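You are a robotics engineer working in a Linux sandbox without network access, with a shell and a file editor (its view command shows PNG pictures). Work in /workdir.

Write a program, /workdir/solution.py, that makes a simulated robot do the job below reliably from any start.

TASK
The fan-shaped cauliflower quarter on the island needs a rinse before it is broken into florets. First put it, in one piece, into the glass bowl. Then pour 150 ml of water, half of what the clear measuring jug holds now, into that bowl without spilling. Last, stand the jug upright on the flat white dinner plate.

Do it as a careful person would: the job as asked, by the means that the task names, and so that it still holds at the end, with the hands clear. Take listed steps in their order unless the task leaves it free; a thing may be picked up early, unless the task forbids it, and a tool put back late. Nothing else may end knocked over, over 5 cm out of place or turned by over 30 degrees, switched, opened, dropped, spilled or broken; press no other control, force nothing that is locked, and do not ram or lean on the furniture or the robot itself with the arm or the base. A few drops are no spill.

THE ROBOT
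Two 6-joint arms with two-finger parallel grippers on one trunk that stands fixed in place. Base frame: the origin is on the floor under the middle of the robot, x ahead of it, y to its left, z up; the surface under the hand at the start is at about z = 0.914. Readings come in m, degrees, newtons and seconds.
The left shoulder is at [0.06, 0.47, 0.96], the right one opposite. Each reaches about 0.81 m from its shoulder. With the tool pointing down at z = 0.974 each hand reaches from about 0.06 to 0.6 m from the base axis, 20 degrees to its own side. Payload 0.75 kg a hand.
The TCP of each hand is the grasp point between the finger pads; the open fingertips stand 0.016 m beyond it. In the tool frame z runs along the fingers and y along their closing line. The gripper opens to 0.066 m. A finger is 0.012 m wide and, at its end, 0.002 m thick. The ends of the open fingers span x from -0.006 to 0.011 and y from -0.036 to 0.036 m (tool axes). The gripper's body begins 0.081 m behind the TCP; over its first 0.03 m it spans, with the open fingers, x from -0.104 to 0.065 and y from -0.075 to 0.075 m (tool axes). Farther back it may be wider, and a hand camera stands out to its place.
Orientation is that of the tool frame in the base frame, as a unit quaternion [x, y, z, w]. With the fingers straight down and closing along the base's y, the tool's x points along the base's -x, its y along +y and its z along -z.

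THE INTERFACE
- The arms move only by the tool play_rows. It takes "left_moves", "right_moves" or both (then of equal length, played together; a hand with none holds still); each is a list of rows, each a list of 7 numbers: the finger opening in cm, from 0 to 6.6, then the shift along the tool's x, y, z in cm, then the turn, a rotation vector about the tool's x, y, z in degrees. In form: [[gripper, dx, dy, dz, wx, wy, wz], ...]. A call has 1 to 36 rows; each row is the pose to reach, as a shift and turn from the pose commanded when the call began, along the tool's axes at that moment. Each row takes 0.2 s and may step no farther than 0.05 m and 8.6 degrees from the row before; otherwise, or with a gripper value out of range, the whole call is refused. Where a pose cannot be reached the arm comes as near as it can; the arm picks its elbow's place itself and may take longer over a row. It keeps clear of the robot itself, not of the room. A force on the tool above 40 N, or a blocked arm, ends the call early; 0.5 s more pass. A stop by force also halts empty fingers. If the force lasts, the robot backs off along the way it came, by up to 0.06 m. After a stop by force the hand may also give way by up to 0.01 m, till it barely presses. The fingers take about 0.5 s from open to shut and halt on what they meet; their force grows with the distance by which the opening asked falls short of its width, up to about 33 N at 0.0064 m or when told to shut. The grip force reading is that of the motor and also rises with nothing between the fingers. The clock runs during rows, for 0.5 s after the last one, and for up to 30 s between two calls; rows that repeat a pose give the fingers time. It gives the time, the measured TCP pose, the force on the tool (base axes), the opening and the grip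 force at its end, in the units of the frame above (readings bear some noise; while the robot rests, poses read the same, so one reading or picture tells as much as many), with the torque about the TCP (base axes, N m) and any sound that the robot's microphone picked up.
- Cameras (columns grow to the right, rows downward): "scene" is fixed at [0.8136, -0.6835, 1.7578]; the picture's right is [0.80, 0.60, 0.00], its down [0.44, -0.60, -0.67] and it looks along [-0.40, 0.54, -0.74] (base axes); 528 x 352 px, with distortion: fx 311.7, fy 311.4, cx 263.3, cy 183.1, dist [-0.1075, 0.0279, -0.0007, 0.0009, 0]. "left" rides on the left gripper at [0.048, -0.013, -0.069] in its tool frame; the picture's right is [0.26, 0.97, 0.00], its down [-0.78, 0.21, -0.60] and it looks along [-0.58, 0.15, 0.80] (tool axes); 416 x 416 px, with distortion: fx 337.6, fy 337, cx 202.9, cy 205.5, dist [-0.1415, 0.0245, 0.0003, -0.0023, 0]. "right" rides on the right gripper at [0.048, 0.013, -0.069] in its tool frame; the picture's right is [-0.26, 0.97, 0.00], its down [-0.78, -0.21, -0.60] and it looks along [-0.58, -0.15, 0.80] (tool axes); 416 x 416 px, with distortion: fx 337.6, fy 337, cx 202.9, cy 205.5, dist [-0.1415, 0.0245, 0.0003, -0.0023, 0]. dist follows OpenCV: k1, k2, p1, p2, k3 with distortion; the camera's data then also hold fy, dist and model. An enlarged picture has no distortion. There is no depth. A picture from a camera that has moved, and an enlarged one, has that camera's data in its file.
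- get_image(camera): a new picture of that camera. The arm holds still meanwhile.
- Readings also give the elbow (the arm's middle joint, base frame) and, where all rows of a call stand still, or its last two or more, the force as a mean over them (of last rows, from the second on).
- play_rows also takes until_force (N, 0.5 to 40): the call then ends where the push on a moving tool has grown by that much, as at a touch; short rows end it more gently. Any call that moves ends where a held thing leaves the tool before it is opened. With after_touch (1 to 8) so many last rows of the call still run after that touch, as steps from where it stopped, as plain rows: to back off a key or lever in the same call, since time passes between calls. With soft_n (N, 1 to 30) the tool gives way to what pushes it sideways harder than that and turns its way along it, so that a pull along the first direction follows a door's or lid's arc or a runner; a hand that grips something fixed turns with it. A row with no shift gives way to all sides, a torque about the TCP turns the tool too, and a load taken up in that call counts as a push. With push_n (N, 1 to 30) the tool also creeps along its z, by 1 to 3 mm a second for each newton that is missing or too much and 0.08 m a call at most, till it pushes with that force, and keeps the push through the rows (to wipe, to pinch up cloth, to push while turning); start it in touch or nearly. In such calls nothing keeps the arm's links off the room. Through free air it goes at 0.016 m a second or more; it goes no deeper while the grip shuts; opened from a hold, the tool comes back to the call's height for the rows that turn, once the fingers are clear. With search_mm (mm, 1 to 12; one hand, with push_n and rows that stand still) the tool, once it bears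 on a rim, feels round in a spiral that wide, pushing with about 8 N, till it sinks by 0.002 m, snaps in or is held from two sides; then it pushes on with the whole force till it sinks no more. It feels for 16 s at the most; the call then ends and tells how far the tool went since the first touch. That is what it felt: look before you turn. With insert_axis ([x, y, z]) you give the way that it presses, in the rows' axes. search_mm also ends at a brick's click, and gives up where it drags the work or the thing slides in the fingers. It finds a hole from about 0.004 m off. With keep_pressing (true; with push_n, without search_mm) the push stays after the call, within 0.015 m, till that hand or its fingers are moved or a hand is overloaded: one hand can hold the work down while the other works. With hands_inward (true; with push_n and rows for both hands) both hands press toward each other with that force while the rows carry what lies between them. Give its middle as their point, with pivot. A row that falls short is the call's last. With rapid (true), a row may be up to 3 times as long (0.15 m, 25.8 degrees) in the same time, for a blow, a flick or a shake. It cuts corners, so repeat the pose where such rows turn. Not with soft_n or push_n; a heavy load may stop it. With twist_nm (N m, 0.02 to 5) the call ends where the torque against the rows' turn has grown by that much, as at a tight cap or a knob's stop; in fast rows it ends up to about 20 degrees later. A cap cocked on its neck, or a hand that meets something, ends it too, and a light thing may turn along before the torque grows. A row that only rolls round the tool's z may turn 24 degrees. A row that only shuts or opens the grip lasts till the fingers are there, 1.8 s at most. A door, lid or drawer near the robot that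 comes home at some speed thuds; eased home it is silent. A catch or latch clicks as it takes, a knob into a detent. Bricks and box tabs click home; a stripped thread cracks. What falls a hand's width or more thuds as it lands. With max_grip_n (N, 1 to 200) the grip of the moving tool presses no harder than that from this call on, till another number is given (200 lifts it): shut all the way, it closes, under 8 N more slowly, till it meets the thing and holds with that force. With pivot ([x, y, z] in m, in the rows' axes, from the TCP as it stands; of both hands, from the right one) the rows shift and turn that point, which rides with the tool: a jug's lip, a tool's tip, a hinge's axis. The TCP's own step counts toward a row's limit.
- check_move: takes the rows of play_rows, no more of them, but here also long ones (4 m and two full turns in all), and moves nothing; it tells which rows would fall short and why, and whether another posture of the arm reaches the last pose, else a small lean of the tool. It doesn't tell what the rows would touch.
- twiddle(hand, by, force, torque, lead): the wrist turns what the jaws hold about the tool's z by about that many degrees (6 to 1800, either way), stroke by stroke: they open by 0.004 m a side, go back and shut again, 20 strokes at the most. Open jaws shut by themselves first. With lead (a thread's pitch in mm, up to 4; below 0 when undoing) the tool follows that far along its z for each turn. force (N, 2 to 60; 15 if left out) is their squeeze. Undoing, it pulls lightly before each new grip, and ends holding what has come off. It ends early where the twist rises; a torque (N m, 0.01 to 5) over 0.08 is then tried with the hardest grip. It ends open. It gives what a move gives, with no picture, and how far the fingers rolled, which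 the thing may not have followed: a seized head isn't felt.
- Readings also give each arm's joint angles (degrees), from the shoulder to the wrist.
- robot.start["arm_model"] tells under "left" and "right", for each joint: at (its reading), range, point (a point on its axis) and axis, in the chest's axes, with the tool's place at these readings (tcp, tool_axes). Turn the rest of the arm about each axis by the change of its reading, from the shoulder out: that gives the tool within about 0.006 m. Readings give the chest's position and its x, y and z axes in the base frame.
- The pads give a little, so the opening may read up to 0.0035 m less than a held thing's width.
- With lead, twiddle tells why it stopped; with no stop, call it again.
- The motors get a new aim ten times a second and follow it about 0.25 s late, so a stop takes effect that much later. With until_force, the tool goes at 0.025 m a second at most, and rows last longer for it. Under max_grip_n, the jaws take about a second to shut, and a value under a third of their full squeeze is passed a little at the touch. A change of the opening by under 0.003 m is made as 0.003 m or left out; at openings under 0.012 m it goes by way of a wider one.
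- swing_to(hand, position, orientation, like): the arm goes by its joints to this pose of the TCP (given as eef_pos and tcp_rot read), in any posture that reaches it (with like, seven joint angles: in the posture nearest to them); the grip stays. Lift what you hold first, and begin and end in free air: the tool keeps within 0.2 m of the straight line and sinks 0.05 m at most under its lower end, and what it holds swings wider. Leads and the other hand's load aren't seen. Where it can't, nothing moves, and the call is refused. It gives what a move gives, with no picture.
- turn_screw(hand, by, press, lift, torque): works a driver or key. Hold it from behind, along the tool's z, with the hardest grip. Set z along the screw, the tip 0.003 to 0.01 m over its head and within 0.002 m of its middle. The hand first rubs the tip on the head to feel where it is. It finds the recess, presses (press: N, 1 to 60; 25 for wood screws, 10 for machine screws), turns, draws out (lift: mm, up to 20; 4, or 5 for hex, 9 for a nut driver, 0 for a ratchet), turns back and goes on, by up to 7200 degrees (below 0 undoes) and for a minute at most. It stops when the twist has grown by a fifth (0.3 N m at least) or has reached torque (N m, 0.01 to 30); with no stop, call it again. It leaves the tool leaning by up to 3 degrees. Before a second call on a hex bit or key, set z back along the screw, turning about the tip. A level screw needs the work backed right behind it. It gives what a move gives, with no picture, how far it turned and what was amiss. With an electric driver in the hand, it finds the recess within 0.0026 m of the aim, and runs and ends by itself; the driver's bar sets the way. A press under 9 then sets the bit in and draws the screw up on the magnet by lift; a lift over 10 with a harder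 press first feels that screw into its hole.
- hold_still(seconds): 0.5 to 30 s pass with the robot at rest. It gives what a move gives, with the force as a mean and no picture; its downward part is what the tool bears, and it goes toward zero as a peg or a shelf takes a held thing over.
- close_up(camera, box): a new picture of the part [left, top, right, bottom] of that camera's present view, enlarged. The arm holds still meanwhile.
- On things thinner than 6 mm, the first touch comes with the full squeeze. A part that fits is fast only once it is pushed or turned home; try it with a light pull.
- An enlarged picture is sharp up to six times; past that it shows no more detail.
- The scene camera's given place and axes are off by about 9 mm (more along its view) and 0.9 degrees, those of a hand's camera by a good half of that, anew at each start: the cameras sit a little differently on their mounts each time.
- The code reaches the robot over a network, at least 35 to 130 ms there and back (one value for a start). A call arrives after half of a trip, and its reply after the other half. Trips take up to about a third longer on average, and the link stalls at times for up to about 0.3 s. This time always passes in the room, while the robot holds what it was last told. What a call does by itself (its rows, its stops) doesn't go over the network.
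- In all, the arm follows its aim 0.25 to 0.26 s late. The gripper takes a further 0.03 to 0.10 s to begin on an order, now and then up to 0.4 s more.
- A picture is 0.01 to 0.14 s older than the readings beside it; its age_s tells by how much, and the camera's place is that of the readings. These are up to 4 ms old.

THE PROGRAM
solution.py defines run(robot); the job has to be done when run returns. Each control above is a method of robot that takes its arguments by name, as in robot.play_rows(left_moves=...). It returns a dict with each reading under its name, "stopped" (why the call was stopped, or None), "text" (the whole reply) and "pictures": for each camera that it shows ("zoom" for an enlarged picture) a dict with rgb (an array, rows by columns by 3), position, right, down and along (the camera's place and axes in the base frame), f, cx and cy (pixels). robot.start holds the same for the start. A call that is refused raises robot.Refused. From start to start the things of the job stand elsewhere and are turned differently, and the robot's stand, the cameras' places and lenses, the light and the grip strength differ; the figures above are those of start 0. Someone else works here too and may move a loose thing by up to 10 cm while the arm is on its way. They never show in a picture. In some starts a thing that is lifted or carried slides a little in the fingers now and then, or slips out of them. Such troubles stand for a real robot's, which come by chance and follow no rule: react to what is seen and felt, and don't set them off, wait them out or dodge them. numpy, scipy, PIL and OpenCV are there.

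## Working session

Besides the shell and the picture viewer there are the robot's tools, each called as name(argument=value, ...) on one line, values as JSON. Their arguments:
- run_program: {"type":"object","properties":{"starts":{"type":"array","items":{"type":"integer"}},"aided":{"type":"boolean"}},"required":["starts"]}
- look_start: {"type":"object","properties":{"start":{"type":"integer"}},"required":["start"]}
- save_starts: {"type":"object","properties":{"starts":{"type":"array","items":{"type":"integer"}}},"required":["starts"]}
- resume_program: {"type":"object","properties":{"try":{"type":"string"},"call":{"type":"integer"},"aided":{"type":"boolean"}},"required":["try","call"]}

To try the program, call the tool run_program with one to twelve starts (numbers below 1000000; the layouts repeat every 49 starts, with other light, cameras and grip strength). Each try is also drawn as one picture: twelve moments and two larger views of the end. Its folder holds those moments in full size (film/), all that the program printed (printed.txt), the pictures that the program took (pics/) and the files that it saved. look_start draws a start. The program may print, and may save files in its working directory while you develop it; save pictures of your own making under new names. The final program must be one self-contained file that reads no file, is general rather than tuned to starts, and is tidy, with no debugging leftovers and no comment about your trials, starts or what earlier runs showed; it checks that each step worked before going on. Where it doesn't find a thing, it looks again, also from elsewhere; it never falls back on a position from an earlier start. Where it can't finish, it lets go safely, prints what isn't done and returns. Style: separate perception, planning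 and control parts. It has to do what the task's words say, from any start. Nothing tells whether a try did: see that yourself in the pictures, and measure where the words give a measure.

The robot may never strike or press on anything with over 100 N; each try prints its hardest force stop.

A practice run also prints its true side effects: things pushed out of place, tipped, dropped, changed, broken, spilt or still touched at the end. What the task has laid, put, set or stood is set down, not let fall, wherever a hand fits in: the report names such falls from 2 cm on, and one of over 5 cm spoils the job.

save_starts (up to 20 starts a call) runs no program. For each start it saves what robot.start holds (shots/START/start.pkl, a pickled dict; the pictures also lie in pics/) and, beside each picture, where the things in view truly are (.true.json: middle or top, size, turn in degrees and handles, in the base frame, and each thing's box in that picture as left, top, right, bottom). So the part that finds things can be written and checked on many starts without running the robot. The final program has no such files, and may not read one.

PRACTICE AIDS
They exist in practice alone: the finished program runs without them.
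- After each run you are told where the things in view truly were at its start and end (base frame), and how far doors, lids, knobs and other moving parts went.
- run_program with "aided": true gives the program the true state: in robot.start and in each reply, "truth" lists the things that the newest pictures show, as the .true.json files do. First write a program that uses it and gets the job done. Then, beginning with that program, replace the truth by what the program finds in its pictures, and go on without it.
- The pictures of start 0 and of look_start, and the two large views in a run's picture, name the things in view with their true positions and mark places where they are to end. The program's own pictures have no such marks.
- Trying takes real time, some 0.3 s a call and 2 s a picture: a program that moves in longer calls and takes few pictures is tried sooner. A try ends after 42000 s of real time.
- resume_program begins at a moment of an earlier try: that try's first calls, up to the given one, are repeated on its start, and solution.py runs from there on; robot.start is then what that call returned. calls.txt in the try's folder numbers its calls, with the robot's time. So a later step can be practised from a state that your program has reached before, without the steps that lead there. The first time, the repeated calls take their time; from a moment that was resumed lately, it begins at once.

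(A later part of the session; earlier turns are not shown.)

```bash
cd /workdir; for f in src/*.py; do echo "#### $f"; cat $f; done
```

```text
#### src/a_geometry.py
import itertools

import cv2
import numpy as np
from scipy import ndimage
from scipy.spatial.transform import Rotation

# ----------------------------------------------------------------------------
# Geometry
# ----------------------------------------------------------------------------

X, Y, Z = np.eye(3)
TABLE = 0.914


def unit(v):
    v = np.asarray(v, float)
    return v / (np.linalg.norm(v, axis=-1, keepdims=True) + 1e-12)


def heading(deg):
    """Level unit vector(s) at the given bearing."""
    a = np.radians(deg)
    return np.stack([np.cos(a), np.sin(a), np.zeros_like(a)], -1)


def bearing(v):
    return float(np.degrees(np.arctan2(v[1], v[0])))


def wrap(deg):
    return (deg + 180.0) % 360.0 - 180.0


def rotation(rotvec_deg):
    return cv2.Rodrigues(np.radians(np.asarray(rotvec_deg, float)))[0]


def rotvec(matrix):
    return Rotation.from_matrix(matrix[:3, :3]).as_rotvec(degrees=True)


def pose(turn=np.eye(3), place=(0, 0, 0)):
    T = np.eye(4)
    T[:3, :3], T[:3, 3] = turn, place
    return T


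def inverse(T):
    return pose(T[:3, :3].T, -T[:3, :3].T @ T[:3, 3])


def apply(T, points):
    return np.asarray(points, float) @ T[:3, :3].T + T[:3, 3]


def frame(z_axis, y_axis, place):
    """The pose with this z axis whose y axis is nearest to the given one."""
    z = unit(z_axis)
    y = unit(y_axis - z * np.dot(y_axis, z))
    return pose(np.column_stack([np.cross(y, z), y, z]), place)


def shifted(T, by):
    return pose(T[:3, :3], T[:3, 3] + by)


def backed(T, distance):
    """The tool pose drawn back along its own fingers."""
    return shifted(T, -distance * T[:3, 2])


def turned(T, rotvec_deg, centre):
    R = rotation(rotvec_deg)
    return pose(R @ T[:3, :3], centre + R @ (T[:3, 3] - centre))


def standing(place, yaw=0.0, height=TABLE):
    return pose(rotation(Z * yaw), (place[0], place[1], height))


def yaw_of(T):
    return bearing(T[:3, 0])


def tilt_of(T):
    return float(np.degrees(np.arccos(np.clip(T[2, 2], -1, 1))))


def gap(A, B):
    """Distance (m) and angle (degrees) between two poses."""
    return np.linalg.norm(A[:3, 3] - B[:3, 3]), np.linalg.norm(rotvec(inverse(A) @ B))


def level_distance(a, b):
    return float(np.hypot(a[0] - b[0], a[1] - b[1]))


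def between(A, B, step, turn):
    """Poses after A up to B, at most step (m) and turn (degrees) apart."""
    distance, angle = gap(A, B)
    count = max(1, int(np.ceil(max(distance / step, angle / turn))))
    spin = rotvec(inverse(A) @ B)
    return [pose(A[:3, :3] @ rotation(spin * s), A[:3, 3] + (B[:3, 3] - A[:3, 3]) * s)
            for s in np.arange(1, count + 1) / count]


#### src/c_edges.py
# ----------------------------------------------------------------------------
# Perception: pictures, and outlines fitted to their edges
# ----------------------------------------------------------------------------

# What an edge looks like: the mix of log colour channels that falls when it is
# crossed outwards, or None for any step or thin line.
PALE = (-0.7, 0.0, 1.0)
DARK = (-1.0, 0.0, 0.0)
LINE = None


class View:
    """A picture with its camera."""

    def __init__(self, picture):
        axes = np.column_stack([picture[k] for k in ("right", "down", "along")])
        self.pose = pose(Rotation.from_matrix(axes).as_matrix(), picture["position"])
        self.focal = np.array([picture["f"], picture.get("fy", picture["f"])], float)
        self.centre = np.array([picture["cx"], picture["cy"]], float)
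        self.lens = np.array(picture.get("dist", np.zeros(5)), float)
        self.rgb = np.asarray(picture["rgb"])
        self.size = np.array(self.rgb.shape[1::-1])
        self.log = cv2.GaussianBlur(np.log(self.rgb.astype(np.float32) + 15), (0, 0), 0.6)
        self.hidden = np.zeros(self.rgb.shape[:2], bool)

    @property
    def eye(self):
        return self.pose[:3, 3]

    def project(self, points):
        local = apply(inverse(self.pose), points)
        depth = np.maximum(local[..., 2], 1e-3)
        x, y = local[..., 0] / depth, local[..., 1] / depth
        k1, k2, p1, p2 = self.lens[:4]
        r2 = np.minimum(x * x + y * y, 2.0)
        scale = 1 + k1 * r2 + k2 * r2 * r2
        u = x * scale + 2 * p1 * x * y + p2 * (r2 + 2 * x * x)
        v = y * scale + p1 * (r2 + 2 * y * y) + 2 * p2 * x * y
        return np.stack([u, v], -1) * self.focal + self.centre

    def at_height(self, pixel, height):
        """The point at this height that the pixel shows."""
        flat = (np.asarray(pixel, float) - self.centre) / self.focal
        x, y = cv2.undistortPoints(flat.reshape(1, 1, 2), np.eye(3), self.lens).ravel()
        ray = self.pose[:3, :3] @ (x, y, 1.0)
        return self.eye + ray * (height - self.eye[2]) / min(ray[2], -1e-3)

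    def scale(self, point):
        """Pixels to the metre at a point."""
        return self.focal[0] / max((point - self.eye) @ self.pose[:3, 2], 0.02)

    def shows(self, pixels):
        inside = np.all((pixels > 2) & (pixels < self.size - 3), axis=-1)
        u, v = np.moveaxis(np.clip(pixels, 0, self.size - 1).astype(int), -1, 0)
        return inside & ~self.hidden[v, u]

    def sample(self, pixels, image=None):
        image = self.log if image is None else image
        grid = pixels.reshape(len(pixels), -1, 2).astype(np.float32)
        values = cv2.remap(image, grid, None, cv2.INTER_LINEAR, borderMode=cv2.BORDER_REPLICATE)
        return values.reshape(pixels.shape[:-1] + image.shape[2:])

    def edge_profiles(self, pixels, normals, kind, reach):
        """Edge strength (0 to 1) at each offset from -reach to reach along the normals."""
        across = np.arange(-reach - 4, reach + 5)
        line = pixels[:, None] + across[None, :, None] * normals[:, None]
        sideways = normals[:, None, ::-1] * (1, -1)
        strip = np.mean([self.sample(line + s * sideways) for s in (-3, -1.5, 0, 1.5, 3)], axis=0)
        if kind is LINE:
            slope = ndimage.gaussian_filter1d(strip, 0.8, axis=1, order=1)
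            bend = ndimage.correlate1d(strip, [-0.3, -0.15, 0.9, -0.15, -0.3], axis=1)
            energy = np.sqrt(np.mean(slope ** 2 + bend ** 2, axis=2))
            half = 0.025
        else:
            energy = np.maximum(-ndimage.gaussian_filter1d(strip @ kind, 0.8, axis=1, order=1), 0)
            half = 0.04
        crest = energy / (ndimage.maximum_filter1d(energy, 5, axis=1) + 1e-9)
        strength = energy ** 2 / (energy ** 2 + half ** 2) * crest ** 4
        return (strength * self.shows(line))[:, 4:-4]


class Curve:
    """Points on an edge, each with the edge's direction and a direction that leads outwards."""

    def __init__(self, points, along, outward, kind):
        self.points, self.along, self.outward, self.kind = points, along, outward, kind

    @classmethod
    def through(cls, corners, inside, kind, spacing=0.003):
        """The polyline through the corners; inside is a point on its inner side."""
        corners = np.asarray(corners, float)
        points, along = [], []
        for a, b in zip(corners, corners[1:]):
            count = max(1, round(np.linalg.norm(b - a) / spacing))
            points += [a + (b - a) * (i + 0.5) / count for i in range(count)]
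            along += [unit(b - a)] * count
        return cls(np.array(points), np.array(along), unit(np.array(points) - inside), kind)

    def seen(self, view, T):
        """Pixels and outward normals of the curve on a thing at pose T."""
        pixels, ahead, out = view.project(apply(T, [self.points, self.points + 1e-4 * self.along,
                                                    self.points + 1e-4 * self.outward]))
        normals = unit(ahead - pixels)[:, ::-1] * (1, -1)
        flip = np.sum(normals * (out - pixels), axis=1) < 0
        return pixels, np.where(flip[:, None], -normals, normals)


def outline_of(shape, view, T):
    return shape(apply(inverse(T), view.eye))


def agreement(view, shape, T, slack=1):
    """How well (0 to 1) the shape's outline at pose T lies on the picture's edges."""
    total = count = 0
    for curve in outline_of(shape, view, T):
        pixels, normals = curve.seen(view, T)
        total += view.edge_profiles(pixels, normals, curve.kind, slack).max(axis=1).sum()
        count += np.where(view.shows(pixels), 1.0, 0.3).sum()
    return total / max(count, 1)


def align(view, shape, placed, spread, widths=(8, 6, 4, 3, 2, 1.5, 1, 1)):
    """Pull an outline onto the picture's edges, searching ever more narrowly (widths, in pixels).

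    placed(x) is the thing's pose for the unknowns x, expected at 0 with the given spread.
    """
    spread = np.asarray(spread, float)
    x = np.zeros(len(spread))
    for width in widths:
        T = placed(x * spread)
        nudged = [placed((x + 0.01 * e) * spread) for e in np.eye(len(x))]
        offsets = np.arange(-int(3 * width), int(3 * width) + 1)
        slopes, profiles = [], []
        for curve in outline_of(shape, view, T):
            pixels, normals = curve.seen(view, T)
            moved = view.project(np.array([apply(N, curve.points) for N in nudged])) - pixels
            slopes.append(np.sum(moved * normals, axis=2).T / 0.01)
            profiles.append(view.edge_profiles(pixels, normals, curve.kind, offsets[-1]))
        slope, profile = np.vstack(slopes), np.vstack(profiles)
        step = np.zeros(len(x))
        for _ in range(5):
            pull = profile * np.exp(-0.5 * ((offsets - (slope @ step)[:, None]) / width) ** 2)
            mass = pull.sum(axis=1) + 1e-9
            weight = 0.3 * mass / (mass + 0.3) / width ** 2
            target = pull @ offsets / mass
            step = np.linalg.solve(slope.T @ (slope * weight[:, None]) + np.eye(len(x)),
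                                   slope.T @ (weight * target) - x)
        x = x + step
    return placed(x * spread)


#### src/d_shapes.py
# ----------------------------------------------------------------------------
# Perception: the shapes of the things
# ----------------------------------------------------------------------------


def finger_outline(_eye):
    """The open fingers as their own camera sees them (tool frame)."""
    corners = np.array([(10.7, 42.9, 0), (8.3, 32.9, 16), (-3, 33.5, 16), (-9.7, 33.5, -25)]) / 1000
    return [Curve.through(corners * (1, side, 1), np.array([0.003, side * 0.037, 0]), DARK, 0.0012)
            for side in (-1, 1)]


class Quarter:
    """The cauliflower quarter about its centre of mass, lying on its curd.

    Two fan-shaped cut faces and the flat coring cut between them, over a round curd.
    """

    HEIGHT = 0.038
    RIMS = [np.array(rim) / 1000 for rim in (
        [(48, -31, 40), (56, -32, 29), (62, -30, 18), (65, -24, 7), (66, -17, -3), (61, -4, -11),
         (57, 6, -15), (51, 16, -16), (45, 20, -12), (44, 26, -17), (41, 32, -20), (29, 46, -16),
         (20, 53, -11), (12, 57, -3), (7, 56, 6), (0, 65, 8), (-9, 73, 12), (-15, 73, 21), (-23, 69, 36)],
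        [(-23, 69, 36), (-30, 68, 29), (-36, 65, 22), (-41, 57, 15), (-45, 47, 9), (-44, 38, 8),
         (-50, 37, 3), (-54, 32, -3), (-57, 21, -9), (-60, 12, -13), (-58, 2, -13), (-55, -3, -11),
         (-57, -10, -14), (-55, -24, -15), (-50, -37, -12), (-43, -48, -7), (-35, -51, 1),
         (-30, -57, 5), (-21, -60, 14), (-13, -59, 22), (-9, -55, 27)],
        [(-9, -55, 27), (0, -53, 29), (10, -47, 32), (20, -45, 34), (29, -41, 36), (41, -39, 38),
         (48, -31, 40)])]
    NORMALS = unit([(0.717, 0.520, 0.464), (-0.714, -0.130, 0.688), (-0.181, -0.093, 0.979)])
    OFFSETS = np.array([0.0370, 0.0323, 0.0335])
    CURD = np.array([
        (15, -29, -35), (-22, 22, -33), (-20, -19, -38), (6, 31, -33), (-29, -36, -31), (16, -48, 2),
        (-36, 14, -32), (-33, -55, -6), (-37, 56, 5), (22, -50, 14), (-40, 20, -28), (25, 32, -29),
        (-4, 60, -6), (-46, -38, -20), (-7, 5, -38), (-48, -13, -23), (28, 41, -22)]) / 1000
    POINTS = np.vstack([CURD] + RIMS)
    RIM_CURVES = [Curve.through(rim, rim.mean(axis=0), PALE) for rim in RIMS]

    @classmethod
    def outline(cls, eye):
        facing = (cls.NORMALS @ eye - cls.OFFSETS) / np.linalg.norm(eye) > 0.1
        curves = list(itertools.compress(cls.RIM_CURVES, facing))
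        for fan, rim in zip(facing, cls.RIMS[:2]):
            if fan != facing[2]:
                curves.append(Curve.through(rim[[0, -1]], np.zeros(3), PALE))
        if facing[0] and facing[2]:
            curves.append(Curve.through(cls.RIMS[0][[0, -1]], np.zeros(3), LINE))
        local = apply(inverse(frame(-eye, np.roll(eye, 1) + X, eye)), cls.POINTS)
        hull = cv2.convexHull((local[:, :2] / local[:, 2:]).astype(np.float32), returnPoints=False).ravel()
        on_seen_rim = np.concatenate([np.zeros(len(cls.CURD), bool)]
                                     + [np.full(len(rim), f) for rim, f in zip(cls.RIMS, facing)])
        for pair in zip(hull, np.roll(hull, 1)):
            ends = cls.POINTS[list(pair)]
            if not on_seen_rim[list(pair)].all() and np.linalg.norm(ends[0] - ends[1]) < 0.08:
                curves.append(Curve.through(ends, np.zeros(3), PALE, 0.005))
        return curves


#### src/e_find.py
# ----------------------------------------------------------------------------
# Perception: finding the things
# ----------------------------------------------------------------------------


def camera_mount_error(view, tool):
    """The correction, in the tool frame, that puts the open fingers where their camera sees them."""
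    best = (0.0, np.eye(4))
    for guess in itertools.product((-0.005, 0, 0.005), (-0.003, 0.003), (0,)):
        T = align(view, finger_outline, lambda x: tool @ pose(place=x + guess), [0.005] * 3,
                  (10, 8, 6, 4, 3, 2, 1.5, 1, 1))
        best = max(best, (agreement(view, finger_outline, T), inverse(T) @ tool), key=lambda b: b[0])
    return best


def on_table(view, T, tilt=3.0, shift=0.02, spin=15.0):
    """Unknowns for a thing that stands near T, seen by a camera whose tilt is a little off."""
    def placed(x):
        near = turned(shifted(T, x[:3]), Z * x[3], T[:3, 3] + x[:3])
        skewed = turned(near, (x[4], x[5], 0), view.eye)
        return shifted(skewed, (near - skewed)[:3, 3] * (1, 1, 0))
    return placed, [shift, shift, 0.005, spin, tilt, tilt]
```

```bash
cd /workdir; for f in dev/base.py dev/q.py dev/j.py dev/jugfit.py dev/lib.py dev/mk.sh; do echo "#### $f"; cat $f; done
```

```text
#### dev/base.py
import numpy as np, cv2, json, pickle
from scipy.spatial.transform import Rotation as Rot
TABLE=0.914
def unit(v): v=np.asarray(v,float); return v/np.linalg.norm(v)
def rot(axis,deg): return Rot.from_rotvec(unit(axis)*np.radians(deg)).as_matrix()
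def pose(R,p):
    T=np.eye(4); T[:3,:3]=R; T[:3,3]=p; return T
def frame(z,y,p):
    z=unit(z); y=unit(np.asarray(y,float)-z*np.dot(y,z)); return pose(np.column_stack([np.cross(y,z),y,z]),p)
def shift(T,d):
    T=T.copy(); T[:3,3]+=d; return T
def along(T,d):
    T=T.copy(); T[:3,3]+=T[:3,:3]@np.asarray(d,float); return T
def about(T,axis,deg,c):
    R=rot(axis,deg); c=np.asarray(c,float); return pose(R@T[:3,:3],c+R@(T[:3,3]-c))
def hdir(deg): return np.array([np.cos(np.radians(deg)),np.sin(np.radians(deg)),0])
Z=np.array([0,0,1.])
SH={'left':np.array([.06,.47,.96]),'right':np.array([.06,-.47,.96])}
LIM=np.array([[-175,175],[-104,70],[2,178],[-175,175],[-105,126],[-175,175.]])
def ik(side,T):
    z=T[:3,2]; w=T[:3,3]-0.2*z-SH[side]
    L1=np.hypot(.3,.06); L2=.3; off=np.degrees(np.arctan2(.06,.3))
    r=np.hypot(w[0],w[1]); d=np.hypot(r,w[2])
    if d>L1+L2-1e-4: return []
    q0=np.degrees(np.arctan2(w[1],w[0]))
    a=np.degrees(np.arctan2(r,w[2])); b=np.degrees(np.arccos((L1*L1+d*d-L2*L2)/(2*L1*d))); e=np.degrees(np.arccos((d*d-L1*L1-L2*L2)/(2*L1*L2)))
    q1=a-b-off; q3=e+off
    M=(rot(Z,q0)@rot([0,1,0],q1+q3)).T@T[:3,:3]
    out=[]
    for s in (1,-1):
        q5=s*np.degrees(np.arccos(np.clip(M[2,2],-1,1)))
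        q4=np.degrees(np.arctan2(s*M[1,2],s*M[0,2])); q6=np.degrees(np.arctan2(s*M[2,1],-s*M[2,0]))
        q=np.array([q0,q1,q3,q4,q5,q6])
        if np.all(q>LIM[:,0]) and np.all(q<LIM[:,1]):
            if side=='left': q=q*[-1,1,1,-1,1,-1]
            out.append(q)
    return out
def proj(p,X):
    d=np.asarray(X,float)-p['position']; z=d@np.asarray(p['along']); x=d@np.asarray(p['right'])/z; y=d@np.asarray(p['down'])/z
    k=p.get('dist')
    if k is not None:
        r2=x*x+y*y; s=1+k[0]*r2+k[1]*r2*r2
        x,y=x*s+2*k[2]*x*y+k[3]*(r2+2*x*x), y*s+k[2]*(r2+2*y*y)+2*k[3]*x*y
    return np.stack([p['f']*x+p['cx'],p.get('fy',p['f'])*y+p['cy']],-1)
class Bot:
    def __init__(s,robot):
        s.r=robot; s.last=robot.start; s.grip={'left':6.6,'right':6.6}; s.truth=robot.start.get('truth'); s.scene=robot.start['pictures']['scene']; s.n=0
    def take(s,r):
        s.n+=1
        if 'left_eef_pos' in r: s.last=r
        if r.get('truth'): s.truth=r['truth']
        return r
    def T(s,h): return pose(Rot.from_quat(s.last[h+'_tcp_rot']).as_matrix(),s.last[h+'_eef_pos'])
    def thing(s,n):
        for t in s.truth:
            if n in t['name']: return t
    def path(s,h,Ts,grip=None,step=.03,turn=6,hold=0,**kw):
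        if grip is not None: s.grip[h]=grip
        A=s.T(h); P=[]
        for B in Ts:
            rv=Rot.from_matrix(A[:3,:3].T@B[:3,:3]).as_rotvec()
            n=max(1,int(np.ceil(max(np.linalg.norm(B[:3,3]-A[:3,3])/step,np.degrees(np.linalg.norm(rv))/turn))))
            for i in range(1,n+1): P.append(pose(A[:3,:3]@Rot.from_rotvec(rv*i/n).as_matrix(),A[:3,3]+(B[:3,3]-A[:3,3])*i/n))
            A=B
        P+=[P[-1]]*hold
        A=s.T(h)
        for i in range(0,len(P),36):
            rows=[]
            for B in P[i:i+36]:
                D=np.linalg.inv(A)@B
                rows.append([float(s.grip[h])]+(D[:3,3]*100).tolist()+np.degrees(Rot.from_matrix(D[:3,:3]).as_rotvec()).tolist())
            r=s.take(s.r.play_rows(**{h+'_moves':rows},**kw)); A=B
            if r['stopped']: print('STOP',r['stopped'][:70]); break
        return r
    def go(s,h,T,**kw): return s.path(h,[T],**kw)
    def fingers(s,h,g,n=4,**kw):
        s.grip[h]=g; return s.take(s.r.play_rows(**{h+'_moves':[[g,0,0,0,0,0,0]]*n},**kw))
    def swing(s,h,T,q=None):
        if q is None: q=ik(h,T)[0]
        return s.take(s.r.swing_to(hand=h,position=T[:3,3].tolist(),orientation=Rot.from_matrix(T[:3,:3]).as_quat().tolist(),like=[float(v) for v in np.insert(q,2,0)]))
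    def err(s,h,T):
        M=s.T(h); return np.round((M[:3,3]-T[:3,3])*1000,1), np.round(np.degrees(Rot.from_matrix(M[:3,:3]@T[:3,:3].T).as_rotvec()),1)
    def zoom(s,X,half=44):
        u,v=proj(s.scene,X); H,W=s.scene['rgb'].shape[:2]; hw=half*1.5
        u=np.clip(u,hw,W-hw); v=np.clip(v,half,H-half)
        return s.take(s.r.close_up(camera='scene',box=[int(u-hw),int(v-half),int(u+hw),int(v+half)]))['pictures']['zoom']
    def pic(s,c): return s.take(s.r.get_image(camera=c))['pictures'][c]
    def say(s,h,tag=''):
        r=s.last; print(s.n,tag,'t',r['time'],'p',r[h+'_eef_pos'],'F',r[h+'_contact_force'],'M',r[h+'_wrist_torque'],'w',r[h+'_gripper_width'],'g',r[h+'_grip_force'],'q',r[h+'_joint angles'])
def zoom_m(b,X,size):
    d=(np.asarray(X)-b.scene['position'])@b.scene['along']
    return b.zoom(X,max(30,size/2*b.scene['f']/d))
def settle(b,h,T,n=2,**kw):
    for i in range(n):
        e=b.err(h,T)
        if np.linalg.norm(e[0])<1.5 and np.linalg.norm(e[1])<1: break
        b.go(h,T,hold=1,**kw)
def brief(b,n):
    t=b.thing(n); return t and (t['centre'],t['yaw'],t['tilt'],t['foot_top_z'])
def wview(b,h):
    v=View(b.pic(h)); T=b.T(h); v.pose=T@b.mount[h]@inverse(T)@v.pose; return v
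def calib(b):
    b.mount={}
    for h in('left','right'):
        a,b.mount[h]=camera_mount_error(View(b.r.start['pictures'][h]),b.T(h))
def dump(name,view,shape,T):
    im=view.rgb[:,:,::-1].copy()
    for c in outline_of(shape,view,T):
        for p in c.seen(view,T)[0]:
            u,v=np.round(p).astype(int)
            if 0<=u<im.shape[1] and 0<=v<im.shape[0]: im[v:v+2,u:u+2]=(0,0,255)
    cv2.imwrite(name+'.png',im)
def see(b,h,Q,name,tilt=3,quiet=False):
    v=wview(b,h); best=(0,None)
    for d in [(0,0),(.01,0),(-.01,0),(0,.01),(0,-.01)]:
        T=align(v,Quarter.outline,*on_table(v,shifted(Q,d+(0,)),tilt),widths=(12,10,8,6,4,3,2,1.5,1,1)); a=agreement(v,Quarter.outline,T)
        if a>best[0]: best=(a,T)
    a,T=best; dump(name,v,Quarter.outline,T)
    if not quiet: print(name,round(a,2),((T[:3,3]-Q[:3,3])*1000).round(1),rotvec(T@inverse(Q)).round(1))
    return T
def variant(b,L):
    J={0.354:0,0.356:1,0.299:3,0.428:4,0.313:5,0.27:6,0.334:7}; c=b.thing('jug')['centre']; k=J[c[0]]
    if k==1 and c[1]>-.12: k=2
    return L[k]   # starts 3 4 5 7 12 26 29 40
def st(b,h,tag):
    r=b.last; t=b.thing('quarter'); print(tag,'w',r[h+'_gripper_width'],'g',r[h+'_grip_force'],'Fz',r[h+'_contact_force'][2],'z',r[h+'_eef_pos'][2],t and (t['centre'],t['yaw'],t['tilt']))
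#### dev/q.py
R2=rotation([50.07,18.18,-.6]); CORE=np.array([.009,-.008,.024])
def Qtruth(b):
    t=b.thing('quarter')
    if t is None: return None,None
    if t['tilt']<6: R=rotation(Z*(t['yaw']+90)); k=1
    elif 45<t['tilt']<62: R=rotation(Z*(t['yaw']-bearing(R2@-Y)))@R2; k=2
    else: return None,None
    return pose(R,np.array(t['centre'])-R@CORE),k
def rolled(Q,axis,angles):
    out=[]; prev=0
    for a in angles:
        P=apply(Q,Quarter.POINTS); low=P[P[:,2]<P[:,2].min()+.002].mean(0)
        Q=turned(Q,axis*(a-prev),low); Q=shifted(Q,Z*(TABLE-apply(Q,Quarter.POINTS)[:,2].min())); prev=a; out.append(Q)
    return out
def tip(b,h,Q,kind,first,top=48):
    c=heading(19); e=np.cross(Z,c); el=30
    a=-e*np.cos(np.radians(el))-Z*np.sin(np.radians(el))
    if kind=='cradle':
        gapw=2.6; p=.002*c+.058*e-.002*Z; g=frame(a,c,p)@pose(place=(-.0026,0,-.016))
    else:
        gapw=6.6; p=.002*c+.056*e-.008*Z; g=frame(a,np.cross(c,a)*-1,p)@pose(place=(-.0026,-.033,-.016))
        if g[2,1]<0: g=frame(a,np.cross(c,a),p)
        g=frame(a,Z,p)@pose(place=(-.0026,.033,-.016))
    pre=backed(Q@g,.06)
    if first: b.swing(h,shift(pre,[0,0,.04]))
    b.go(h,pre,grip=6.6); Q=see(b,h,Q,'t1',quiet=True)
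    G=Q@g; b.go(h,backed(G,.012),grip=gapw,step=.015); settle(b,h,backed(G,.012))
    P=[pose(G[:3,:3],G[:3,3]+apply(O,p)-apply(Q,p)) for O in rolled(Q,Q[:3,:3]@c,np.arange(0,top+1,3))]
    b.path(h,P,step=.006,hold=3); b.pic(h); t1=brief(b,'quarter')
    b.go(h,shifted(P[-1],Q[:3,:3]@(e*.05)+Z*.02),step=.008,hold=3); b.pic(h)
def deep(b,h,Q,t,cc,ee,F,side,k=0):
    n=Quarter.NORMALS[2]; e=unit(np.cross(n,heading(17.7))); c=np.cross(e,n)
    m=n*np.cos(np.radians(t))+c*np.sin(np.radians(t)); g=frame(-e,m*side,cc*c+ee*e-.0295*n+.033*m)@pose(place=(-.0026,0,-.016))
    pre=backed(Q@g,.08)
    if not ik(h,pre) or not ik(h,Q@g): print('noreach'); return
    b.grip[h]=6.6; b.go(h,shifted(b.T(h),Z*.04)); b.swing(h,pre); b.go(h,pre); Q=see(b,h,Q,f'd{k}a',quiet=True)
    pre=backed(Q@g,.035); b.go(h,pre,step=.015); settle(b,h,pre); Q=see(b,h,Q,f'd{k}b',quiet=True)
    G=Q@g; b.go(h,backed(G,.003),step=.005); settle(b,h,G,2); see(b,h,Q,f'd{k}c',quiet=True); t0=brief(b,'quarter')
    b.fingers(h,0,8,max_grip_n=F); w=(b.last[h+'_gripper_width'],b.last[h+'_grip_force']); b.pic(h); t1=brief(b,'quarter')
    top=shifted(G,Z*.05); W=[]; ok=True
    for path,kw in(([top],dict(step=.005,hold=2)),([shifted(top,(-.08,.05,.0)),top],dict(step=.025,hold=3)),([turned(top,top[:3,2]*80*side,top[:3,3]),top],dict(hold=3))):
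        r=b.path(h,path,**kw); W.append(round(r[h+'_gripper_width']*1000,1))
        if r['stopped'] or W[-1]<45: ok=False; break
    b.pic(h); print('DEEP',(t,cc,ee,F,side),t0[1:3],t1[1:3],w,W,'OK' if ok else 'FAIL',brief(b,'quarter')[:3])
    if ok: b.go(h,shifted(G,Z*.008),step=.005)
    b.fingers(h,6.6,4); b.go(h,backed(b.T(h),.08),step=.008); b.pic(h)
def chin(b,h,Q,cc,ee,t,F,k=0,side=-1):
    n=Quarter.NORMALS[2]; e=unit(np.cross(n,heading(17.7))); c=np.cross(e,n)
    m=n*np.cos(np.radians(t))+c*np.sin(np.radians(t)); g=frame(-e,m*side,cc*c+ee*e+.0125*n)@pose(place=(-.0026,0,-.016))
    pre=backed(Q@g,.06)
    if not ik(h,pre) or not ik(h,Q@g): print('noreach'); return
    b.grip[h]=6.6
    if k==0: b.go(h,shifted(b.T(h),Z*.04)); b.swing(h,pre)
    b.go(h,pre); Q=see(b,h,Q,f'd{k}a',quiet=True)
    pre=backed(Q@g,.025); b.go(h,pre,step=.015); settle(b,h,pre); Q=see(b,h,Q,f'd{k}b',quiet=True)
    G=Q@g; b.go(h,backed(G,.003),step=.006,grip=5.6); settle(b,h,G,2); b.pic(h); t0=brief(b,'quarter')
    b.fingers(h,0,8,max_grip_n=2); w2=(round(b.last[h+'_gripper_width']*1000,1),b.last[h+'_grip_force'])
    if w2[0]>41: print('CHIN',(cc,ee,t,F),w2,'deep'); b.fingers(h,6.6,3); b.go(h,backed(b.T(h),.06),step=.015); b.pic(h); return True
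    b.fingers(h,0,5,max_grip_n=F); w=(round(b.last[h+'_gripper_width']*1000,1),b.last[h+'_grip_force']); b.pic(h); t1=brief(b,'quarter')
    top=shifted(G,Z*.035); W=[]; ok=True
    for path,kw in(([top],dict(step=.004,hold=2)),([shifted(top,(-.08,.05,.0)),top],dict(step=.025,hold=3))):
        r=b.path(h,path,**kw); W.append(round(r[h+'_gripper_width']*1000,1))
        if r['stopped'] or W[-1]<22: ok=False; break
    b.pic(h); t2=brief(b,'quarter'); broke=ok and t2[0][2]<.975; print('CHIN',(cc,ee,t,F),t0[2],t1[2],w2,w,W,'BROKE' if broke else 'OK' if ok else 'FAIL',t2[2])
    if ok: b.go(h,shifted(G,Z*.012),step=.005)
    b.fingers(h,6.6,4); b.go(h,backed(b.T(h),.06),step=.008); b.pic(h); return not broke
#### dev/j.py
def Jtruth(b):
    t=b.thing('jug'); return standing(np.array(t['centre'])-.012*heading(t['yaw']),t['yaw'])
LIP=np.array([-.072,0,.144])
def jgrasps(kind,el,arg):
    out=[]
    c,s=np.cos(np.radians(el)),np.sin(np.radians(el))
    for d in(1,-1):
        if kind=='tan': a=d*Y*c-Z*s; y=X; p=np.array([.0965,0,arg])+a*.006
        if kind=='rad': a=-X*c-Z*s; y=Y; p=np.array([.0965,0,arg])+a*.008
        if kind=='rim':
            u=heading(-d*arg); a=d*np.cross(Z,u)*c-Z*s; y=u; p=u*.058+Z*.132
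        for f in(1,-1):
            g=frame(a,y*f,p)@pose(place=(-.0026,0,0))
            if g[2,0]>0: out.append(g)
    return out
def tilted(lip,az,t):
    R=rotation(Z*(az+180))@rotation(-Y*t); return pose(R,lip-R@LIP+Z*.075*np.clip(1-t/60,0,1))
def margin(h,Ts):
    m=9
    for T in Ts:
        if not ik(h,T): return -1
        m=min(m,.606-np.linalg.norm(T[:3,3]-.2*T[:3,2]-SH[h]))
    return m
def js(b,h,tag,J=None):
    t=b.thing('jug'); r=b.last; print(tag,'w',r[h+'_gripper_width'],'g',r[h+'_grip_force'],'Fz',r[h+'_contact_force'][2],t and (t['centre'],t['yaw'],t['tilt']),'' if J is None else round(tilt_of(J),1))
def jugtest(b,h,kind,el,arg,F,opening,tilts):
    J=Jtruth(b); bowl=np.array(b.thing('glass bowl')['centre']); best=(-1,)
    for g in jgrasps(kind,el,arg):
        m0=margin(h,[J@g,backed(J@g,.07)])
        for az in range(-180,180,10):
            lip=bowl*[1,1,0]+Z*(TABLE+.145)-heading(az)*.025
            m=min(m0,margin(h,[tilted(lip,az,t)@g for t in(0,30,60,80)]),.06)-abs(wrap(az+180-yaw_of(J)))*.0003
            if m>best[0]: best=(m,g,az,lip)
    if best[0]==-1: print('no plan'); return
    m,g,az,lip=best; G=J@g; pre=backed(G,.07); print(kind,el,arg,F,'az',az)
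    b.swing(h,shift(pre,[0,0,.06])); b.go(h,pre); b.pic(h); b.go(h,backed(G,.04),grip=opening); settle(b,h,backed(G,.04)); b.pic(h)
    b.go(h,G,step=.01); settle(b,h,G); b.pic(h); b.fingers(h,0,8,max_grip_n=F); b.pic(h); js(b,h,'shut')
    g=inverse(Jtruth(b))@b.T(h); G=b.T(h)
    b.go(h,shifted(G,Z*.13),step=.008,hold=3); zoom_m(b,J[:3,3]+Z*.2,.3); js(b,h,'up',b.T(h)@inverse(g))
    b.go(h,tilted(lip,az,0)@g,step=.015,turn=4,hold=3)
    for t in tilts:
        b.path(h,[tilted(lip,az,k)@g for k in list(range(5,55,5))+list(np.arange(55,t+.1,1))],hold=10); settle(b,h,tilted(lip,az,t)@g,1); b.take(b.r.hold_still(seconds=3))
        zoom_m(b,lip-heading(az)*.03,.3); b.pic(h); js(b,h,f'tilt{t}',b.T(h)@inverse(g))
        b.path(h,[tilted(lip,az,k)@g for k in range(int(t)-2,-1,-4)],hold=4); zoom_m(b,apply(tilted(lip,az,0),Z*.07),.22)
    js(b,h,'back',b.T(h)@inverse(g))
    b.go(h,shifted(G,Z*.13),step=.015,turn=4); b.go(h,shifted(G,Z*.002),step=.008,hold=3); b.fingers(h,opening,4); b.go(h,pre,step=.01); zoom_m(b,J[:3,3]+Z*.07,.22)
#### dev/jugfit.py
exec(open('dev/lib.py').read())
def ring(r,z,kind,n=72,inward=False,lift=0):
    a=np.arange(n)*360/n; u=heading(a); r=np.broadcast_to(r,n)
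    P=u*r[:,None]+Z*np.broadcast_to(z,n)[:,None]
    return Curve(P,unit(np.roll(P,-1,0)-np.roll(P,1,0)),u,kind)
def part(c,m,outward=None,kind=None): return Curve(c.points[m],c.along[m],c.outward[m] if outward is None else np.tile(outward,(m.sum(),1)),c.kind if kind is None else kind)
def jug(p,level):
    rb,rt,H,sp,sw,sz,hx,hz,hb,ht,hw,hr,hs,wb,wz,ws,hx2=p
    def f(eye):
        a=np.arange(72)*5.; bump=np.exp(-(wrap(a-180)/(sw*1000))**2)
        C=[ring(rt+sp*bump,H+sz*bump,LINE)]
        az=bearing(eye); d=np.hypot(*eye[:2]); near=heading(a)@unit(eye*[1,1,0])
        C.append(part(ring(rb,.001,LINE),near>0))
        off=np.degrees(np.arccos(np.clip((rb+(rt-rb)/H*eye[2])/d,-1,1)))
        for s in(-1,1):
            u=heading(az+s*off); C.append(Curve.through([u*rb,u*(rb+(rt-rb)*.8)+Z*H*.8],Z*.05,LINE,.005))
        t=np.radians(np.arange(0,91,15))
        path=np.array([[rt,0,hz+hs]]+[[hx-hr+hr*np.sin(k),0,hz-hr+hr*np.cos(k)] for k in t]+[[hx2,0,hb]])
        mid=Curve.through(path,np.zeros(3),LINE,.004); w=unit(np.cross(mid.along,eye-mid.points)); n=np.cross(mid.along,Y)
        e=(w@Y)[:,None]*Y*hw**2+np.sum(w*n,1)[:,None]*n*ht**2; e/=np.sqrt(np.sum(e*w,1))[:,None]
        C+=[Curve(mid.points+s*e,mid.along,w*s,LINE) for s in(-1,1)]
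        top=ring(wb+ws*(level-wz),level,DARK); bot=ring(wb,wz,DARK); m=abs(near)>.35
        C+=[part(top,m,Z),part(bot,near>.35,-Z)]
        return C
    return f
S=(0,4,6,8,16,21,24,28,29,48)
V=[View(load(f'runs/007_start{s}/pics/003_zoom.png')) for s in S]
def T0(s):
    t=truth(s)['jug']; return standing(np.array(t['centre'])-.012*heading(t['yaw']),t['yaw'])
if __name__=='__main__':
  p=np.array([.051,.06,.145,.0145,.022,0,.097,.125,.04,.005,.009,.018,0,.049,.004,.06,.095])
  L=[.04]*len(S); Ts=[]
  for s,v in zip(S,V):
    T=T0(s); best=(0,None)
    for dx in np.arange(-.03,.031,.01):
      for dy in np.arange(-.03,.031,.01):
        G=shifted(T,(dx,dy,0)); U=align(v,jug(p,.04),lambda x:turned(shifted(G,x[:3]),Z*x[3],G[:3,3]),[.01,.01,.005,2],(8,5,3,2,1)); a=agreement(v,jug(p,.04),U)
        if a>best[0]: best=(a,U)
    Ts.append(best[1])
  from scipy.optimize import minimize
  for it in range(5):
    for i,v in enumerate(V):
        g=np.arange(.025,.055,.0002); a=[agreement(v,lambda e:jug(p,l)(e)[-2:],Ts[i],0) for l in g]; L[i]=g[np.argmax(ndimage.gaussian_filter1d(a,2))]
        G=Ts[i]; y=yaw_of(G)-yaw_of(T0(S[i])); G=turned(G,-Z*y,G[:3,3]); d=unit(G[:3,3]-v.eye); r=v.pose[:3,0]; u=v.pose[:3,1]
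        dd=(T0(S[i])[:3,3]-G[:3,3])@d; G=shifted(G,d*dd)
        Ts[i]=align(v,jug(p,L[i]),lambda x:turned(shifted(G,x[0]*r+x[1]*u+x[2]*d),x[3:6],G[:3,3]),[.01,.01,.004,.6,.6,.8],(3,2,1.5,1,1))
    score=lambda p:np.mean([agreement(v,jug(p,l),T,0) for v,T,l in zip(V,Ts,L)])
    for k in range(len(p)):
        st=(.01 if k==15 else .002 if k in(4,8,11) else .0006)*(1.5 if it<2 else .6); g=np.arange(-4,5)*st
        a=[score(p+np.eye(len(p))[k]*x) for x in g]; p[k]+=g[np.argmax(ndimage.gaussian_filter1d(a,.7))]
    print(round(score(p),3),(p*1000).round(1),(np.array(L)*1000).round(1))
  pickle.dump((p,L,Ts),open('dev/jugfit.pkl','wb'))
  sheet([draw(v,jug(p,l),T,k=1)[:,130:430] for v,T,l in zip(V,Ts,L)],5,k=1.3)
#### dev/lib.py
import glob, json, pickle, sys
for f in sorted(glob.glob('/workdir/src/[a-y]*.py')): exec(compile(open(f).read(),f,'exec'))
np.set_printoptions(suppress=True,linewidth=170,precision=3)
def load(f):
    p=json.load(open(f[:-4]+'.json')); p={k:(np.array(v) if isinstance(v,list) else v) for k,v in p.items()}; p['rgb']=cv2.imread(f)[:,:,::-1].copy(); return p
def shot(s): return pickle.load(open(f'/workdir/shots/{s}/start.pkl','rb'))
def truth(s): 
    T=json.load(open(f'/workdir/shots/{s%49}/pics/000_scene.true.json'))['things']
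    return {k:t for t in T for k in('quarter','bowl','jug','plate') if k in t['name'] and 'white' not in t['name']}
def draw(view,shape,T,im=None,col=(0,0,255),k=1):
    if im is None: im=cv2.resize(view.rgb[:,:,::-1],None,fx=k,fy=k,interpolation=cv2.INTER_CUBIC)
    for c in outline_of(shape,view,T):
        for p in c.seen(view,T)[0]:
            u,v=np.round((p+.5)*k-.5).astype(int)
            if 0<=u<im.shape[1] and 0<=v<im.shape[0]: im[v:v+2,u:u+2]=col
    return im
def sheet(ims,cols,out='view/a.png',k=1):
    H=max(i.shape[0] for i in ims); W=max(i.shape[1] for i in ims); t=[]
    for i in ims:
        c=np.zeros((H,W,3),np.uint8); c[:i.shape[0],:i.shape[1]]=i; t.append(c)
    while len(t)%cols: t.append(t[0]*0)
    im=np.vstack([np.hstack(t[i:i+cols]) for i in range(0,len(t),cols)])
    cv2.imwrite(out,cv2.resize(im,None,fx=k,fy=k,interpolation=cv2.INTER_AREA))
def label(im,s): cv2.putText(im,str(s),(3,14),0,.5,(0,255,0),1); return im
#### dev/mk.sh
#!/bin/bash
cat /workdir/src/[a-e]*.py <(sed 's/^def frame(/def frame_(/; s/^def unit(/def unit_(/; s/^def pose(/def pose_(/' /workdir/dev/base.py) "$1" > /workdir/solution.py
```

```bash
cd /workdir; cat dev/e9.py; cat dev/pick.py dev/tile.py; ls runs/017_start3 runs/017_start3/pics runs/017_start3/film; cat runs/017_start3/printed.txt; cat runs/017_start3/calls.txt | head -50
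```

```text
def run(robot):
    b=Bot(robot); calib(b)
    V=variant(b,[('tan',20,.098,200,3.2),('tan',35,.098,200,3.2),('rim',40,45,200,5),('rim',40,45,15,5),('rim',55,60,200,5),('rim',30,45,200,5),('rad',40,.112,200,5),('rad',20,.10,200,5)])
    jugtest(b,'right',*V,(66,72))
import sys,glob,subprocess
# usage: pick.py out cols run:idx,idx ...
fs=[]
for a in sys.argv[3:]:
    r,i=a.split(':'); L=[f for f in sorted(glob.glob(f'runs/{r}/pics/*.png')) if '/000_' not in f]
    fs+=L if i=='' else [L[int(k)] for k in i.split(',')]
subprocess.run(['python3','dev/tile.py',sys.argv[1],sys.argv[2]]+fs)
import sys, cv2, numpy as np
out=sys.argv[1]; cols=int(sys.argv[2]); fs=sys.argv[3:]
ims=[cv2.imread(f) for f in fs]
H=max(i.shape[0] for i in ims); W=max(i.shape[1] for i in ims)
t=[]
for f,i in zip(fs,ims):
    c=np.zeros((H,W,3),np.uint8); c[:i.shape[0],:i.shape[1]]=i
    cv2.putText(c,f.split('/')[-1][:-4],(3,14),0,0.45,(0,255,0),1)
    t.append(c)
while len(t)%cols: t.append(np.zeros((H,W,3),np.uint8))
cv2.imwrite(out,np.vstack([np.hstack(t[i:i+cols]) for i in range(0,len(t),cols)]))
runs/017_start3:
calls.txt
film
film.png
pics
printed.txt
solution.py

runs/017_start3/film:
00_0s.png
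01_6s.png
02_12s.png
03_21s.png
04_28s.png
05_37s.png
06_37s.png
07_45s.png
08_51s.png
09_56s.png
10_64s.png
11_69s.png

runs/017_start3/pics:
000_left.json
000_left.png
000_right.json
000_right.png
000_scene.json
000_scene.png
003_right.json
003_right.png
008_right.json
008_right.png
011_right.json
011_right.png
014_right.json
014_right.png
016_zoom.json
016_zoom.png
023_zoom.json
023_zoom.png
024_right.json
024_right.png
027_zoom.json
027_zoom.png
034_zoom.json
034_zoom.png
035_right.json
035_right.png
038_zoom.json
038_zoom.png
044_zoom.json
044_zoom.png
tan 20 0.098 200 az 130
shut w 0.0091 g 26.9 Fz 2.6 ([0.354, -0.108, 0.987], -62.0, 0) 
up w 0.0091 g 27.3 Fz -12.9 ([0.363, -0.103, 1.086], -66.0, 8) 3.2
tilt66 w 0.0084 g 26.5 Fz -6.7 ([0.49, 0.027, 1.121], -59.0, 68) 66.4
tilt72 w 0.0084 g 27.2 Fz -6.9 ([0.491, 0.037, 1.131], -78.0, 75) 71.7
back w 0.0084 g 27.6 Fz -1.5 ([0.494, 0.032, 1.045], -56.0, 6) 3.9
1 2.7 s swing_to
2 3.7 s play_rows
3 3.9 s get_image
4 4.9 s play_rows
5 5.9 s play_rows
6 6.8 s play_rows
7 6.9 s get_image
8 8.4 s play_rows
9 9.4 s play_rows
10 9.5 s get_image
11 11.9 s play_rows
12 12.0 s get_image
13 16.6 s play_rows
14 16.8 s close_up
15 20.8 s play_rows
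16 27.8 s play_rows
17 28.8 s play_rows
18 32.4 s hold_still
19 32.5 s close_up
20 32.6 s get_image
21 37.4 s play_rows
22 37.5 s close_up
23 45.3 s play_rows
24 46.3 s play_rows
25 47.3 s play_rows
26 50.9 s hold_still
27 51.0 s close_up
28 51.0 s get_image
29 56.0 s play_rows
30 56.1 s close_up
31 59.8 s play_rows
32 64.3 s play_rows
33 66.8 s play_rows
34 68.8 s play_rows
35 68.8 s close_up
```

View /workdir/start0/pics/000_scene.png

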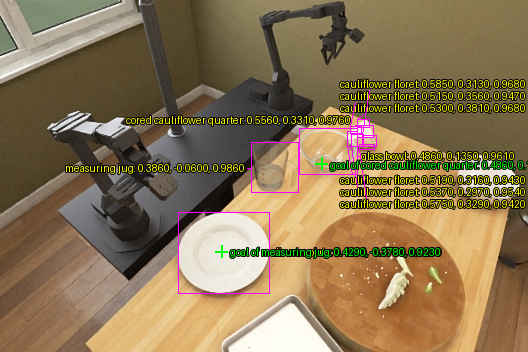

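```bash
cd /workdir; python3 dev/tile.py view/a.png 3 runs/017_start3/pics/0{16,23,27,34,38,44}_zoom.png; for s in 3 4 5 7 12 26 29 40; do [ -d runs/017_start$s ] && (echo == $s; cat runs/017_start$s/printed.txt); done
```

```text
== 3
tan 20 0.098 200 az 130
shut w 0.0091 g 26.9 Fz 2.6 ([0.354, -0.108, 0.987], -62.0, 0) 
up w 0.0091 g 27.3 Fz -12.9 ([0.363, -0.103, 1.086], -66.0, 8) 3.2
tilt66 w 0.0084 g 26.5 Fz -6.7 ([0.49, 0.027, 1.121], -59.0, 68) 66.4
tilt72 w 0.0084 g 27.2 Fz -6.9 ([0.491, 0.037, 1.131], -78.0, 75) 71.7
back w 0.0084 g 27.6 Fz -1.5 ([0.494, 0.032, 1.045], -56.0, 6) 3.9
== 4
tan 35 0.098 200 az 140
shut w 0.0083 g 26.4 Fz 8.2 ([0.363, -0.134, 0.987], -92.0, 0) 
up w 0.0102 g 25.9 Fz -13.4 ([0.368, -0.138, 1.062], -84.0, 12) 6.4
tilt66 w 0.0096 g 26.4 Fz -6.3 ([0.477, 0.007, 1.093], -31.0, 66) 60.6
tilt72 w 0.0096 g 25.6 Fz -8.3 ([0.469, 0.01, 1.093], -32.0, 63) 58.0
back w 0.0096 g 26.3 Fz -6.9 ([0.475, 0.009, 1.102], -33.0, 67) 62.0
== 5
rim 40 45 200 az 140
shut w 0.0095 g 32.3 Fz 7.2 ([0.35, -0.112, 0.987], 16.0, 0) 
STOP stopped in row 9 (right hand): the held thing left the tool; the comma
up w 0.0 g 23.9 Fz -0.8 ([0.361, -0.112, 0.986], 17.0, 0) 1.8
tilt66 w 0.0 g 23.8 Fz 0.3 ([0.361, -0.112, 0.986], 17.0, 0) 2.1
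tilt72 w 0.0 g 24.5 Fz 2.3 ([0.361, -0.112, 0.986], 17.0, 0) 2.3
back w 0.0 g 23.5 Fz 2.2 ([0.361, -0.112, 0.986], 17.0, 0) 3.3
== 7
rim 40 45 15 az 140
shut w 0.0118 g 13.5 Fz 15.9 ([0.292, -0.112, 0.99], -29.0, 5) 
up w 0.0056 g 15.5 Fz -14.7 ([0.31, -0.126, 1.079], -40.0, 16) 4.3
tilt66 w 0.0044 g 14.0 Fz -7.0 ([0.516, 0.038, 1.109], -74.0, 70) 65.2
tilt72 w 0.0041 g 12.6 Fz -0.3 ([0.515, 0.033, 1.134], -89.0, 77) 71.2
back w 0.0041 g 12.6 Fz -4.8 ([0.523, 0.023, 1.078], -55.0, 33) 26.8
== 12
no plan
== 29
no plan
== 40
no plan
```

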